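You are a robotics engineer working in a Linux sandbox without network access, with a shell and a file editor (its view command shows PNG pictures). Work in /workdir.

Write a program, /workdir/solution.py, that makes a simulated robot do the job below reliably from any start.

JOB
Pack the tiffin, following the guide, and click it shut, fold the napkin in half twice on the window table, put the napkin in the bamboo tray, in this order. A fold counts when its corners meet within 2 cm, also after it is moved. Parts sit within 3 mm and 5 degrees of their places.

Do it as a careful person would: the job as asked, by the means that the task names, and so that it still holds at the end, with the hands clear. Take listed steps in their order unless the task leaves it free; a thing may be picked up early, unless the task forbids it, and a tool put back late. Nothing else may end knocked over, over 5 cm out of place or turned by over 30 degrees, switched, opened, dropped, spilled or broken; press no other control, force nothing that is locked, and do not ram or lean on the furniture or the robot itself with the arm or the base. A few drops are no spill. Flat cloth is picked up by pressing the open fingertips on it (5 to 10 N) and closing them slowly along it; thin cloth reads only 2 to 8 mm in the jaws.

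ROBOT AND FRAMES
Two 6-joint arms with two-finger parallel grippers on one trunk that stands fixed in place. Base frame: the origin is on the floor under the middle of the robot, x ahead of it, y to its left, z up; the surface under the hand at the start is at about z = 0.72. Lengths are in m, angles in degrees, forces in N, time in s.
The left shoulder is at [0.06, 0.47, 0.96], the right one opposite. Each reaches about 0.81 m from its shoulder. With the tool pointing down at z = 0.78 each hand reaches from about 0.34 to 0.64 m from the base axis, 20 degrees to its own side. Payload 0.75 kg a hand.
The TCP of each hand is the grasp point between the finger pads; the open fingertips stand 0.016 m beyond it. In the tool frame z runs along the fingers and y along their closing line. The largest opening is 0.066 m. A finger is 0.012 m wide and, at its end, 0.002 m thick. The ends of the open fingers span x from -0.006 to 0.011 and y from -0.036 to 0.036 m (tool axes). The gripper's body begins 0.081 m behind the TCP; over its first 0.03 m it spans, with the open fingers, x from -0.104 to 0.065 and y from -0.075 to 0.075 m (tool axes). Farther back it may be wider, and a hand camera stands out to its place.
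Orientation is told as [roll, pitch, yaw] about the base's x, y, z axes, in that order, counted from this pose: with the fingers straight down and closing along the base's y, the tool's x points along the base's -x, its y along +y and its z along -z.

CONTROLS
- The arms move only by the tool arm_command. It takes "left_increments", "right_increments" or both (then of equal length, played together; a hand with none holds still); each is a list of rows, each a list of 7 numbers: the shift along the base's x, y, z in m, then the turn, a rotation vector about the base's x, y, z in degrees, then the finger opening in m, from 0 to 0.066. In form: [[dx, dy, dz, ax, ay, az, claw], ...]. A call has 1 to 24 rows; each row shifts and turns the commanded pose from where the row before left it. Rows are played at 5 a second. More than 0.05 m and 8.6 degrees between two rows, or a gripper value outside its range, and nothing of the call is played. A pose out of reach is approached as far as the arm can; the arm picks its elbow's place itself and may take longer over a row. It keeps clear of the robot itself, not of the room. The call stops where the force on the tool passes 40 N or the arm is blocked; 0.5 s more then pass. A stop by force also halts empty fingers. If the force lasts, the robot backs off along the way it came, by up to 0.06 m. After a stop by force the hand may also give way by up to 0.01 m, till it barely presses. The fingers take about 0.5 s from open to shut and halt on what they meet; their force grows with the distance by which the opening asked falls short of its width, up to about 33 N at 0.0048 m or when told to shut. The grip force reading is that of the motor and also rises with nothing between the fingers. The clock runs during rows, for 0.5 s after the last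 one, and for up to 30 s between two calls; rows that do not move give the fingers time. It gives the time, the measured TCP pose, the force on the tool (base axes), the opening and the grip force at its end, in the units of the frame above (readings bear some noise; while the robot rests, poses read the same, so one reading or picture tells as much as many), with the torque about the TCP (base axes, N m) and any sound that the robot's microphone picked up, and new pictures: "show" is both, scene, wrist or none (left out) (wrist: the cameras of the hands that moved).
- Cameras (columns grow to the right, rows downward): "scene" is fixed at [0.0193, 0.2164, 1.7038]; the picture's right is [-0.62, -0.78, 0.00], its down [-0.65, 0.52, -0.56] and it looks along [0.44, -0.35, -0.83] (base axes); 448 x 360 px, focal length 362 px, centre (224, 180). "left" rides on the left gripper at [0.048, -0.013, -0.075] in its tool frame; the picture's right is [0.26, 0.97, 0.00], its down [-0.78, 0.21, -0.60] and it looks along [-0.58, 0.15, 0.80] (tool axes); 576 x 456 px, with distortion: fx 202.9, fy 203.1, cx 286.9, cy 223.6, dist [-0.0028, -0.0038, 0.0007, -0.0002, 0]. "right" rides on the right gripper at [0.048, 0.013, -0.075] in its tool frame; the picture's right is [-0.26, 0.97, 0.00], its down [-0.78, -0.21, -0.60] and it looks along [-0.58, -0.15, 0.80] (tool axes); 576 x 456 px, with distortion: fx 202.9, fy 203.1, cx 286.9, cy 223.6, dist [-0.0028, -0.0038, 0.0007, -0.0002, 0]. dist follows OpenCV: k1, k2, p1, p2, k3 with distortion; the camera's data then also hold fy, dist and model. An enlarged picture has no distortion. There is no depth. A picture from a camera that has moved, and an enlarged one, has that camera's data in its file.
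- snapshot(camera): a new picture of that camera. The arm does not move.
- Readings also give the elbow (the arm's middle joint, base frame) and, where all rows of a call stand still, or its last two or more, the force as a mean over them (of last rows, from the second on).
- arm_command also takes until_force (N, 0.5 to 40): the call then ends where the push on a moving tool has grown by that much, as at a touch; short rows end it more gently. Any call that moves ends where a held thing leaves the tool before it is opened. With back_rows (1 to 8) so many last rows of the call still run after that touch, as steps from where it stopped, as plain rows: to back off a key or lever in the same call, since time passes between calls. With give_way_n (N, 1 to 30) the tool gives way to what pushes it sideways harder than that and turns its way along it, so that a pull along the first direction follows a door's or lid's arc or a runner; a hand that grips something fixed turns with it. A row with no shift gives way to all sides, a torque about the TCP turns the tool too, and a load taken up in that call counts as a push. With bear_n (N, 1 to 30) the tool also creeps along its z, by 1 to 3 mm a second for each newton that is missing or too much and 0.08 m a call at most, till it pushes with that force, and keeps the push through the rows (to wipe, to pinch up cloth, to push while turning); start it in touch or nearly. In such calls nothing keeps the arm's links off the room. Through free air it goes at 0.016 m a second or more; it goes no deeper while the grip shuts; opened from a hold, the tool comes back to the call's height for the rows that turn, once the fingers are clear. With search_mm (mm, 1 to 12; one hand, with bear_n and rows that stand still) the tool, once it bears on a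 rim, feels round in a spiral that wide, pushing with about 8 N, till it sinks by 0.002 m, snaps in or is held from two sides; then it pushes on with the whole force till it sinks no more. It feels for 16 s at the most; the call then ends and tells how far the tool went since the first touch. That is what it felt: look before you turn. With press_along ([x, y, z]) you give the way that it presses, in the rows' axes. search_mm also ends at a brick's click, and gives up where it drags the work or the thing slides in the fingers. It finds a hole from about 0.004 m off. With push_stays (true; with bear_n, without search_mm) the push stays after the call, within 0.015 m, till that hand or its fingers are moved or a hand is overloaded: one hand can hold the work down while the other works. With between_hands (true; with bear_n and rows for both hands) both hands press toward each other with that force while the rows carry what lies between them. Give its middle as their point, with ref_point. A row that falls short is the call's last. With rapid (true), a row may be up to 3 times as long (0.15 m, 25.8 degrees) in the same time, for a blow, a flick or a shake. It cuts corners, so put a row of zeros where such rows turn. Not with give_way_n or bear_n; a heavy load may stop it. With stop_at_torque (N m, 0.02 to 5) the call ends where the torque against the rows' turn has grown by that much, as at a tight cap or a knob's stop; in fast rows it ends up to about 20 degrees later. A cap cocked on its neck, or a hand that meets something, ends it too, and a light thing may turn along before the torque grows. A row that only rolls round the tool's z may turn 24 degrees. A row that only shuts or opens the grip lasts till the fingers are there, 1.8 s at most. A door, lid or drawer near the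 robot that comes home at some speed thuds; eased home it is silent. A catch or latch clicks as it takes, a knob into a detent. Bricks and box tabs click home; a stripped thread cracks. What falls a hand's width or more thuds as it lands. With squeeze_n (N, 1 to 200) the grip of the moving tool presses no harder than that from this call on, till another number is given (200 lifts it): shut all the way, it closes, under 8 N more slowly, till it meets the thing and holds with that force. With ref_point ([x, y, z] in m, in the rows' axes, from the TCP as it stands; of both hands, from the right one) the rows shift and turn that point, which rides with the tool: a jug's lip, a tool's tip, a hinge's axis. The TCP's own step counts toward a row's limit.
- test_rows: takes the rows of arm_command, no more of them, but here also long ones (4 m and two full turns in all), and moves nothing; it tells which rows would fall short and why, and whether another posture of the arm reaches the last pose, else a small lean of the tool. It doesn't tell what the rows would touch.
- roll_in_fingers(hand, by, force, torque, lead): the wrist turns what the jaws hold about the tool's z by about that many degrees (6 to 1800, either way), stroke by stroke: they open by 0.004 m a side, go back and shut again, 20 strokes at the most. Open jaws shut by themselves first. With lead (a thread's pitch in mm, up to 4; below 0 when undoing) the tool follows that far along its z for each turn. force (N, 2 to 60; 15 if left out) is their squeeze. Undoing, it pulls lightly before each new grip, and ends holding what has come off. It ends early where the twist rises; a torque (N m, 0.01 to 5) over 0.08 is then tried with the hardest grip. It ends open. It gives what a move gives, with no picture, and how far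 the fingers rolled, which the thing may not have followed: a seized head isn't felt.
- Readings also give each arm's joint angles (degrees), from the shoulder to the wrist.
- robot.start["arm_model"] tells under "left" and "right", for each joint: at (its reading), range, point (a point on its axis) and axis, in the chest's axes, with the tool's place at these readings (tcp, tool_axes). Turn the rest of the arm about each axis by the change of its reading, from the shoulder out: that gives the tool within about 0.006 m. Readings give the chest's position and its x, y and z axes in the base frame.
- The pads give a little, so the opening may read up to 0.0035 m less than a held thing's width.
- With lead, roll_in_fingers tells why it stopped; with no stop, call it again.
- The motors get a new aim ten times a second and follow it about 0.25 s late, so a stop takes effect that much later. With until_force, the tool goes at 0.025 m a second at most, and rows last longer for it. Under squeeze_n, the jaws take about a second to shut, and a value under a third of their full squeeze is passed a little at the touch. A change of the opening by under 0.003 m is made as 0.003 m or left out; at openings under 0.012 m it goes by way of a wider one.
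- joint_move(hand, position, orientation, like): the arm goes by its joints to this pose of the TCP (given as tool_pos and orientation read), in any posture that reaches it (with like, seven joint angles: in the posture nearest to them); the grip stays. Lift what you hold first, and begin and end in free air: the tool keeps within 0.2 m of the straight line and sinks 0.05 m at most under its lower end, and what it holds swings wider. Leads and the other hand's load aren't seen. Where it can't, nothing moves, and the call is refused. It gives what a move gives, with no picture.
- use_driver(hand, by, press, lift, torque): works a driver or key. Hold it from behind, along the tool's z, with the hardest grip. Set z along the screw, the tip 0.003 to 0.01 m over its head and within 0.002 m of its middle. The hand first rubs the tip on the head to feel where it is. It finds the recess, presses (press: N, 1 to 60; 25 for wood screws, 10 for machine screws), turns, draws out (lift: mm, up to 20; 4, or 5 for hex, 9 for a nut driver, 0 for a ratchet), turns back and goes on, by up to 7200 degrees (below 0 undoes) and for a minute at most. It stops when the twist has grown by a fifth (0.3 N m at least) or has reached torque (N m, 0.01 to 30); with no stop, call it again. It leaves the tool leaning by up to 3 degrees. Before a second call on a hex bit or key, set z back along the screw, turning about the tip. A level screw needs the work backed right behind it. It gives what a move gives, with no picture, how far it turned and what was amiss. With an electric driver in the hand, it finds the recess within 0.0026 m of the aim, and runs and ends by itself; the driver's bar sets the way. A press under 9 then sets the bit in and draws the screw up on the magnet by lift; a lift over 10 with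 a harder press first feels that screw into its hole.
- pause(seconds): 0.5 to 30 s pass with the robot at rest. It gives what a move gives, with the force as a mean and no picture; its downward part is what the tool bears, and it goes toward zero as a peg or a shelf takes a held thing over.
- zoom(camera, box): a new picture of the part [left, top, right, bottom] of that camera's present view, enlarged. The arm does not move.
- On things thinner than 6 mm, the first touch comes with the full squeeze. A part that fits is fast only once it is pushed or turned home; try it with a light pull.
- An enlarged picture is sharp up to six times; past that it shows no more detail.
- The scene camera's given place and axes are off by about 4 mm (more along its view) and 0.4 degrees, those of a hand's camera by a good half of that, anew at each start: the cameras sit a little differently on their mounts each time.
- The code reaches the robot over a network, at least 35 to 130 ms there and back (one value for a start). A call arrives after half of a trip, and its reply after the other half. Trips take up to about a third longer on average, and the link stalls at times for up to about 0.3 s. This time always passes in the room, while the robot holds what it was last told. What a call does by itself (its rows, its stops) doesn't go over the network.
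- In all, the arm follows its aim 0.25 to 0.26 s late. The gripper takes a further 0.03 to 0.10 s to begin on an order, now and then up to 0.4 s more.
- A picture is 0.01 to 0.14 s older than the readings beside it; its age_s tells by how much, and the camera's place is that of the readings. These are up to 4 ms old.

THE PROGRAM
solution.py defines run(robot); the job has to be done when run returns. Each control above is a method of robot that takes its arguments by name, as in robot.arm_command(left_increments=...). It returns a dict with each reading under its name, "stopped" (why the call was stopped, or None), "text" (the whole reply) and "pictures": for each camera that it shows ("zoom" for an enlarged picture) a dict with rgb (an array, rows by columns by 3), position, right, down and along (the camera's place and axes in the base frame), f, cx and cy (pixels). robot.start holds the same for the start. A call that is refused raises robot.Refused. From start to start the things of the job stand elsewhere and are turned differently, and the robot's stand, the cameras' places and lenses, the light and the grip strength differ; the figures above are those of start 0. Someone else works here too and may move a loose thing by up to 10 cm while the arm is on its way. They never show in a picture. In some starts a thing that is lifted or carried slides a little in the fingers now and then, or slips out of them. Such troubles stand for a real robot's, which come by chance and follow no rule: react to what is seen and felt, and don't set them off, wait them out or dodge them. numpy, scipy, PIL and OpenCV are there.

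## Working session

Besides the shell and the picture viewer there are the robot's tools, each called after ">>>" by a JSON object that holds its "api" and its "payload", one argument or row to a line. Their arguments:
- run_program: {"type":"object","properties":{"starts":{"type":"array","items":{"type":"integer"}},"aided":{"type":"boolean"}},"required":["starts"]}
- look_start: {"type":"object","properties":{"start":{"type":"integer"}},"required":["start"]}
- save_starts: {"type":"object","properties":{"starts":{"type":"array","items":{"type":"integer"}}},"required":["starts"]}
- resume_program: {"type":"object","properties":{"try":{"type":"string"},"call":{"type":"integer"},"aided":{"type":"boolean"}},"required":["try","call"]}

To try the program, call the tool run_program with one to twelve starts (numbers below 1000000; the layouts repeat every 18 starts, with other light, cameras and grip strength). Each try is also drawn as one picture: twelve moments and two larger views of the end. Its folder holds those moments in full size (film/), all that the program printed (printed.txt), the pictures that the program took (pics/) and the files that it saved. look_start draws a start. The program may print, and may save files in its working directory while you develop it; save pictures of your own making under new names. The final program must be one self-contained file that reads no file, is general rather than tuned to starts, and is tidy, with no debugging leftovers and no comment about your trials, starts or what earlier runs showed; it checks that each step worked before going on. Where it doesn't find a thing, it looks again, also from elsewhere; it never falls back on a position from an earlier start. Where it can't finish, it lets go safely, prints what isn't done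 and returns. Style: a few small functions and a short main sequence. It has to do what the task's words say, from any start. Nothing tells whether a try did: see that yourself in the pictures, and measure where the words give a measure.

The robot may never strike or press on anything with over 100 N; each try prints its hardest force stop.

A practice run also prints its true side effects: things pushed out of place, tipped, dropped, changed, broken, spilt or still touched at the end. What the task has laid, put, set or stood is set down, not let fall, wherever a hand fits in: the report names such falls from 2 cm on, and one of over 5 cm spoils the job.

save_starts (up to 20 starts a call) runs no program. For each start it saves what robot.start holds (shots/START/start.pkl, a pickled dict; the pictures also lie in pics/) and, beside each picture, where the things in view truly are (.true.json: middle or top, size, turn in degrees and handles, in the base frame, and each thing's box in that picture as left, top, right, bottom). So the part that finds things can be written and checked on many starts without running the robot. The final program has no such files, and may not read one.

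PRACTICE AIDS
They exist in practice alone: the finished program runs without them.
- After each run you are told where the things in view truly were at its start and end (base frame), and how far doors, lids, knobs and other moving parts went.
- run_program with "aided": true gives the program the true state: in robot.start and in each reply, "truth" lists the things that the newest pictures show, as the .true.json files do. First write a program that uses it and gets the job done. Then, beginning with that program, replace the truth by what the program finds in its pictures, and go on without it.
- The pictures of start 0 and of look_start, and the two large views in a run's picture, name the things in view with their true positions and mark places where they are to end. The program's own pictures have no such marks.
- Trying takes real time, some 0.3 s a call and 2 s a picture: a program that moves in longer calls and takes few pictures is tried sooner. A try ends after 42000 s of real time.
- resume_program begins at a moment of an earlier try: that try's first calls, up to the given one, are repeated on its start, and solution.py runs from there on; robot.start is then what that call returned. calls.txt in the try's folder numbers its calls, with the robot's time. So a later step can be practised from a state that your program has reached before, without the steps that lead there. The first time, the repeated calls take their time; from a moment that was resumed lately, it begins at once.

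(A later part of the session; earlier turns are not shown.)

View /workdir/runs/132_start28/m.png

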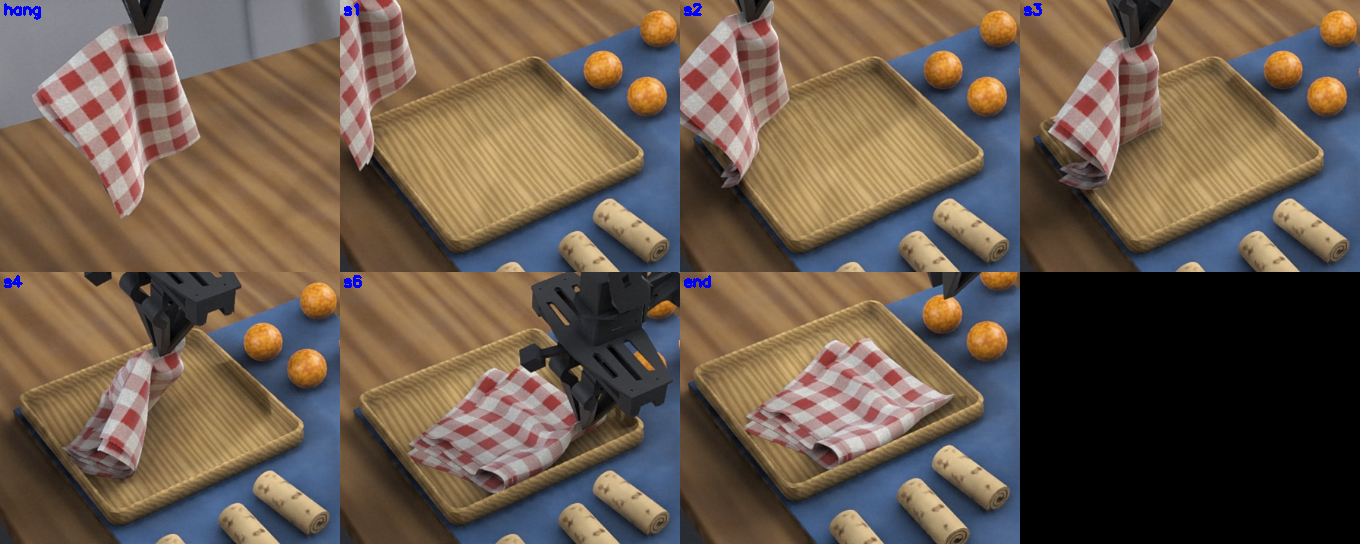

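```bash
cd /workdir && ls && wc -l src/*.py
```

```text
T0.pkl
__pycache__
a.py
an1.py
an10.py
an11.py
an12.py
an13.py
an14.py
an15.py
an16.py
an2.py
an3.py
an4.py
an5.py
an6.py
an7.py
an8.py
an9.py
build.sh
cm.py
data
dbg.py
det.py
dev.py
dry.py
feas.py
fit0.pkl
fit0.py
from.txt
head0.py
k.txt
kin.py
lib.py
lv.py
mont.py
off.py
old
pics
plot.py
runs
sheet.py
shots
sk.py
solution.py
src
st.txt
start0
sv.py
t.py
t1.py
t10.py
t11.py
t12.py
t13.py
t14.py
t15.py
t16.py
t17.py
t18.py
t19.py
t2.py
t20.py
t21.py
t22.py
t23.py
t24.py
t25.py
t26.py
t27.py
t28.py
t29.py
t3.py
t30.py
t31.py
t32.py
t33.py
t34.py
t35.py
t36.py
t37.py
t38.py
t39.py
t4.py
t40.py
t41.py
t42.py
t43.py
t44.py
t45.py
t46.py
t47.py
t48.py
t49.py
t5.py
t51.py
t52.py
t53.py
t54.py
t55.py
t56.py
t57.py
t58.py
t6.py
t7.py
t8.py
t9.py
t_c.py
t_collect.py
t_common.py
t_h.py
t_nap.py
t_naph.py
t_tif.py
tdry.py
v
var.txt
vc.py
vw.py
   82 src/10_head.py
  193 src/20_arm.py
  141 src/30_view.py
  116 src/40_calib.py
  206 src/50_things.py
   65 src/55_survey.py
  365 src/60_tiffin.py
  552 src/70_napkin.py
   21 src/90_main.py
 1741 total
```

```bash
cd /workdir && cat src/10_head.py src/20_arm.py
```

```text
"""Pack the tiffin, fold the napkin twice and lay it in the bamboo tray."""
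import re
from collections import namedtuple
from contextlib import suppress
from itertools import product

import cv2
import numpy as np
from scipy.ndimage import map_coordinates
from scipy.optimize import least_squares
from scipy.spatial import cKDTree
from scipy.spatial.transform import Rotation

TABLE_Z, BOARD_Z, TRAY_FLOOR = 0.720, 0.729, 0.733
BOARD_HALF = np.array([0.165, 0.300])
OPEN = 0.066
TIP = np.array([0.004, 0.0, 0.016])            # the fingertips' middle, in tool axes
UP = np.array([0.0, 0.0, 1.0])
DOWN_POSE = np.diag([-1.0, 1.0, -1.0])


class Trouble(Exception):
    """A step that cannot be finished."""


class Mishap(Trouble):
    """Something went wrong, and the step may be tried again."""


# ---------------------------------------------------------------- geometry

def turn(vector):
    return Rotation.from_rotvec(vector).as_matrix()


def turn_between(a, b):
    """The rotation vector, in base axes, that takes orientation a to b."""
    return Rotation.from_matrix(b @ a.T).as_rotvec()


def heading(angle):
    return np.array([np.cos(angle), np.sin(angle), 0.0])


def bearing(vector):
    return np.arctan2(vector[1], vector[0])


def wrap(angle, period=2 * np.pi):
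    return (angle + period / 2) % period - period / 2


def unit(v):
    return v / np.linalg.norm(v, axis=-1, keepdims=True)


def limited(vector, most):
    return vector * most / max(most, np.linalg.norm(vector))


def at(point, z):
    return np.array([point[0], point[1], z])


def gap(a, b):
    """The distance between two points on the plan."""
    return float(np.hypot(a[0] - b[0], a[1] - b[1]))


def leaning(lean, toward):
    """The turn that swings a hand's fingertips by an angle toward a bearing."""
    return turn(lean * np.cross(heading(toward), UP))


def hand_pose(yaw, lean=0.0, toward=0.0):
    """Fingers down, turned by yaw, and then leant."""
    return leaning(lean, toward) @ turn(yaw * UP) @ DOWN_POSE


def tip_pose(tip, rot):
    """The pose of the TCP that puts the fingertips at tip."""
    return tip - rot @ TIP, rot

# ---------------------------------------------------------------- arms

class Arm:
    """One arm. Poses are true ones: the readings corrected by the calibrated joint offsets."""
    JOINTS = [0, 1, 3, 4, 5, 6]
    FRICTION = np.radians([0.27, 0.60, 0.42, 0.12, 0.18, 0.22])   # command lead that starts a joint

    def __init__(self, robot, side):
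        self.robot, self.side = robot, side
        model, chest = robot.start["arm_model"][side], np.array(robot.start["chest position"])
        self.zero = np.radians(model["at"])[self.JOINTS]
        self.limits = np.radians(model["range"])[self.JOINTS]
        self.points = np.array(model["point"])[self.JOINTS] + chest
        self.axes = unit(np.array(model["axis"])[self.JOINTS])
        self.tcp = np.array(model["tcp"]) + chest
        self.tool = Rotation.from_matrix(np.transpose(model["tool_axes"])).as_matrix()
        self.shoulder = self.points[1]
        self.offsets, self.mount, self.lead = np.zeros(6), np.zeros(6), np.zeros(6)
        self.opening = OPEN
        self.read(robot.start)

    def forward(self, q):
        """Tool position, orientation and Jacobian at joint angles q."""
        rot, shift, axes, points = np.eye(3), np.zeros(3), [], []
        for axis, point, step in zip(self.axes, self.points, turn(self.axes * (q - self.zero)[:, None])):
            axes.append(rot @ axis)
            points.append(rot @ point + shift)
            shift, rot = rot @ (point - step @ point) + shift, rot @ step
        pos = rot @ self.tcp + shift
        return pos, rot @ self.tool, np.hstack([np.cross(axes, pos - points), axes]).T

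    def inverse(self, pos, rot, q):
        for _ in range(30):
            p, r, jac = self.forward(q)
            error = np.r_[pos - p, turn_between(r, rot)]
            if np.abs(error).max() < 2e-5:
                return q
            step = np.linalg.solve(jac.T @ jac + 1e-5 * np.eye(6), jac.T @ error)
            q = q + step / max(1.0, np.abs(step).max() / 0.4)
        return None

    def read(self, reply):
        self.reply = reply
        rot = Rotation.from_euler("xyz", reply[f"{self.side}_orientation"], degrees=True).as_matrix()
        q = np.radians(reply[f"{self.side}_joint angles"])[self.JOINTS]
        pos, model_rot, jac = self.forward(q)
        error = np.r_[reply[f"{self.side}_tool_pos"] - pos, turn_between(model_rot, rot @ DOWN_POSE)]
        weight = np.array([1, 1, 1, 0.1, 0.1, 0.1])
        self.q = q + np.linalg.lstsq(np.vstack([jac * weight[:, None], 0.1 * np.eye(6)]),
                                     np.r_[error * weight, np.zeros(6)], rcond=None)[0]
        self.width, self.squeeze = reply[f"{self.side}_width"], reply[f"{self.side}_grip_force"]
        self.force = np.array(reply[f"{self.side}_ft_force"])

    @property
    def pos(self):
        return self.forward(self.q + self.offsets)[0]

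    @property
    def rot(self):
        return self.forward(self.q + self.offsets)[1]

    @property
    def tip(self):
        """The middle between the fingertips."""
        return self.pos + self.rot @ TIP

    def trace(self, poses, q=None):
        """Joint readings along a list of poses, or None if the arm cannot follow them."""
        path = [(self.q if q is None else q) + self.offsets]
        for pos, rot in poses:
            path.append(self.inverse(pos, rot, path[-1]))
            if path[-1] is None or (np.abs(path[-1] - self.offsets - self.limits.T) < 0.005).any():
                return None
        return np.array(path[1:]) - self.offsets

    def line(self, pos, rot, step=0.03):
        """Poses on the straight way from here to a pose; the wrist rolls the way that its range allows."""
        p, r = self.pos, self.rot
        goal = self.posture(pos, rot)
        roll = 0.0 if goal is None else (goal - self.q - self.offsets)[5] * (self.axes[5] @ self.tool[:, 2])
        spin = turn_between(r @ turn(roll * UP), rot)
        angle = np.linalg.norm(spin + roll * r[:, 2]) if abs(roll) < 0.3 else np.linalg.norm(spin) + abs(roll)
        count = int(max(np.linalg.norm(pos - p) / step, angle / np.radians(7))) + 1
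        return [(p + (pos - p) * k, turn(spin * k) @ r @ turn(roll * k * UP)) for k in np.arange(1, count + 1) / count]

    def posture(self, pos, rot, margin=0.03):
        """The joint angles, elbow up and wrist bent, that reach a pose with this much to spare; or None."""
        q = np.array([0.0, 0.3, 1.5, 0.0, 1.2, 0.0])
        q[0] = self.axes[0, 2] * bearing(pos - 0.2 * rot[:, 2] - self.shoulder)
        _, near, jac = self.forward(q)
        q[5] = turn_between(near, rot) @ jac[3:, 5]
        q = self.inverse(pos, rot, q)
        if q is None:
            return None
        q[5] = wrap(q[5])
        inside = (np.abs(q - self.offsets - self.limits.mean(1)) < np.ptp(self.limits, axis=1) / 2 - margin).all()
        return q if inside and q[4] > 0.15 else None

    def reaching(self, tip, rot, toward=None):
        """The pose with the fingertips at tip, leant from rot toward a bearing no more than the reach asks."""
        toward = bearing(tip - self.shoulder) if toward is None else toward
        for lean in np.arange(0, 1.0, 0.04):
            pose = tip_pose(tip, leaning(lean, toward) @ rot)
            q = self.posture(*pose, margin=0.1)
            if q is not None and q[2] > 0.7:
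                return pose
        return tip_pose(tip, rot)

    def rows(self, path):
        """Increments along a joint path, each joint led by its friction; and the last aim."""
        last, rows = self.q, []
        pos, rot, _ = self.forward(last + self.lead)
        for q in path:
            self.lead = np.clip(self.lead + 8 * (q - last), -self.FRICTION, self.FRICTION)
            p, r, _ = self.forward(q + self.lead)
            shift, spin = limited(p - pos, 0.049), limited(turn_between(rot, r), 0.148)
            rows.append([*shift, *np.degrees(spin), self.opening])
            last, pos, rot = q, pos + shift, turn(spin) @ rot
        return rows, last + self.lead

    def follow(self, poses, **options):
        return follow({self: poses}, **options)

    def move(self, pos, rot=None, step=0.03, within=None, **options):
        """Go straight to a pose; with `within`, correct until the TCP is that near."""
        rot = self.rot if rot is None else rot
        self.follow(self.line(pos, rot, step), **options)
        for _ in range(6 if within else 0):
            if np.linalg.norm(self.pos - pos) < within:
                break
            self.follow(self.line(pos, rot, step))
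        return self.reply

    def grip(self, opening, rows=1, **options):
        """Take the fingers to an opening in so many rows."""
        start, self.opening = min(self.width, OPEN), opening
        return play({self: [[0] * 6 + [w] for w in np.linspace(start, opening, rows + 1)[1:]]}, **options)


def play(rows, **options):
    """Play the rows of one arm, or of both at once; "short" tells after which row an arm fell short."""
    arms = list(rows)
    for first in range(0, len(rows[arms[0]]), 24):
        increments = {f"{arm.side}_increments": rows[arm][first:first + 24] for arm in arms}
        reply = arms[0].robot.arm_command(**increments, **options)
        short = re.search(r"out of reach.*?row (\d+)", reply["text"])
        reply["short"] = short and first + int(short[1])
        if reply["stopped"] or short:
            break
    for arm in arms:
        arm.read(reply)
    return reply


def follow(poses, **options):
    """Take one arm, or both in step, through closely spaced poses."""
    plans = {}
    for arm, way in poses.items():
        path = arm.trace(way)
        if path is None:
            raise Mishap(f"the {arm.side} arm cannot reach {np.round(way[-1][0], 3)}")
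        plans[arm] = arm.rows(path)
    reply = play({arm: rows for arm, (rows, _) in plans.items()}, **options)
    for arm, (_, aim) in plans.items():
        arm.lead = np.clip(aim - arm.q, -1.3 * arm.FRICTION, 1.3 * arm.FRICTION) * (not reply["stopped"] and not reply["short"])
    if reply["stopped"]:
        raise Mishap(reply["stopped"])
    if reply["short"] and len(poses) > 1 and any(np.linalg.norm(arm.pos - way[reply["short"] - 1][0]) > 0.015 for arm, way in poses.items()):
        raise Mishap("the hands cannot keep in step")
    if reply["short"] and reply["short"] < len(way):
        return follow({arm: way[reply["short"]:] for arm, way in poses.items()}, **options)
    return reply


def sweep(ways, step=0.02):
    """Take one arm, or both in step, through poses that may lie far apart."""
    last, poses = [(arm.pos, arm.rot) for arm in ways], {arm: [] for arm in ways}
    for goals in zip(*ways.values()):
        legs = [(pos, rot, goal[0] - pos, turn_between(rot, goal[1])) for (pos, rot), goal in zip(last, goals)]
        count = 1 + int(max(max(np.linalg.norm(shift) / step, np.linalg.norm(spin) / 0.11) for *_, shift, spin in legs))
        for arm, (pos, rot, shift, spin) in zip(ways, legs):
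            poses[arm] += [(pos + shift * k, turn(spin * k) @ rot) for k in np.arange(1, count + 1) / count]
        last = goals
    return follow(poses)


def settle(goals, within=0.002):
    """Bring one hand, or both, to rest at poses."""
    for _ in range(5):
        sweep({arm: [goal] for arm, goal in goals.items()})
        if all(np.linalg.norm(arm.pos - pos) < within for arm, (pos, _) in goals.items()):
            break
```

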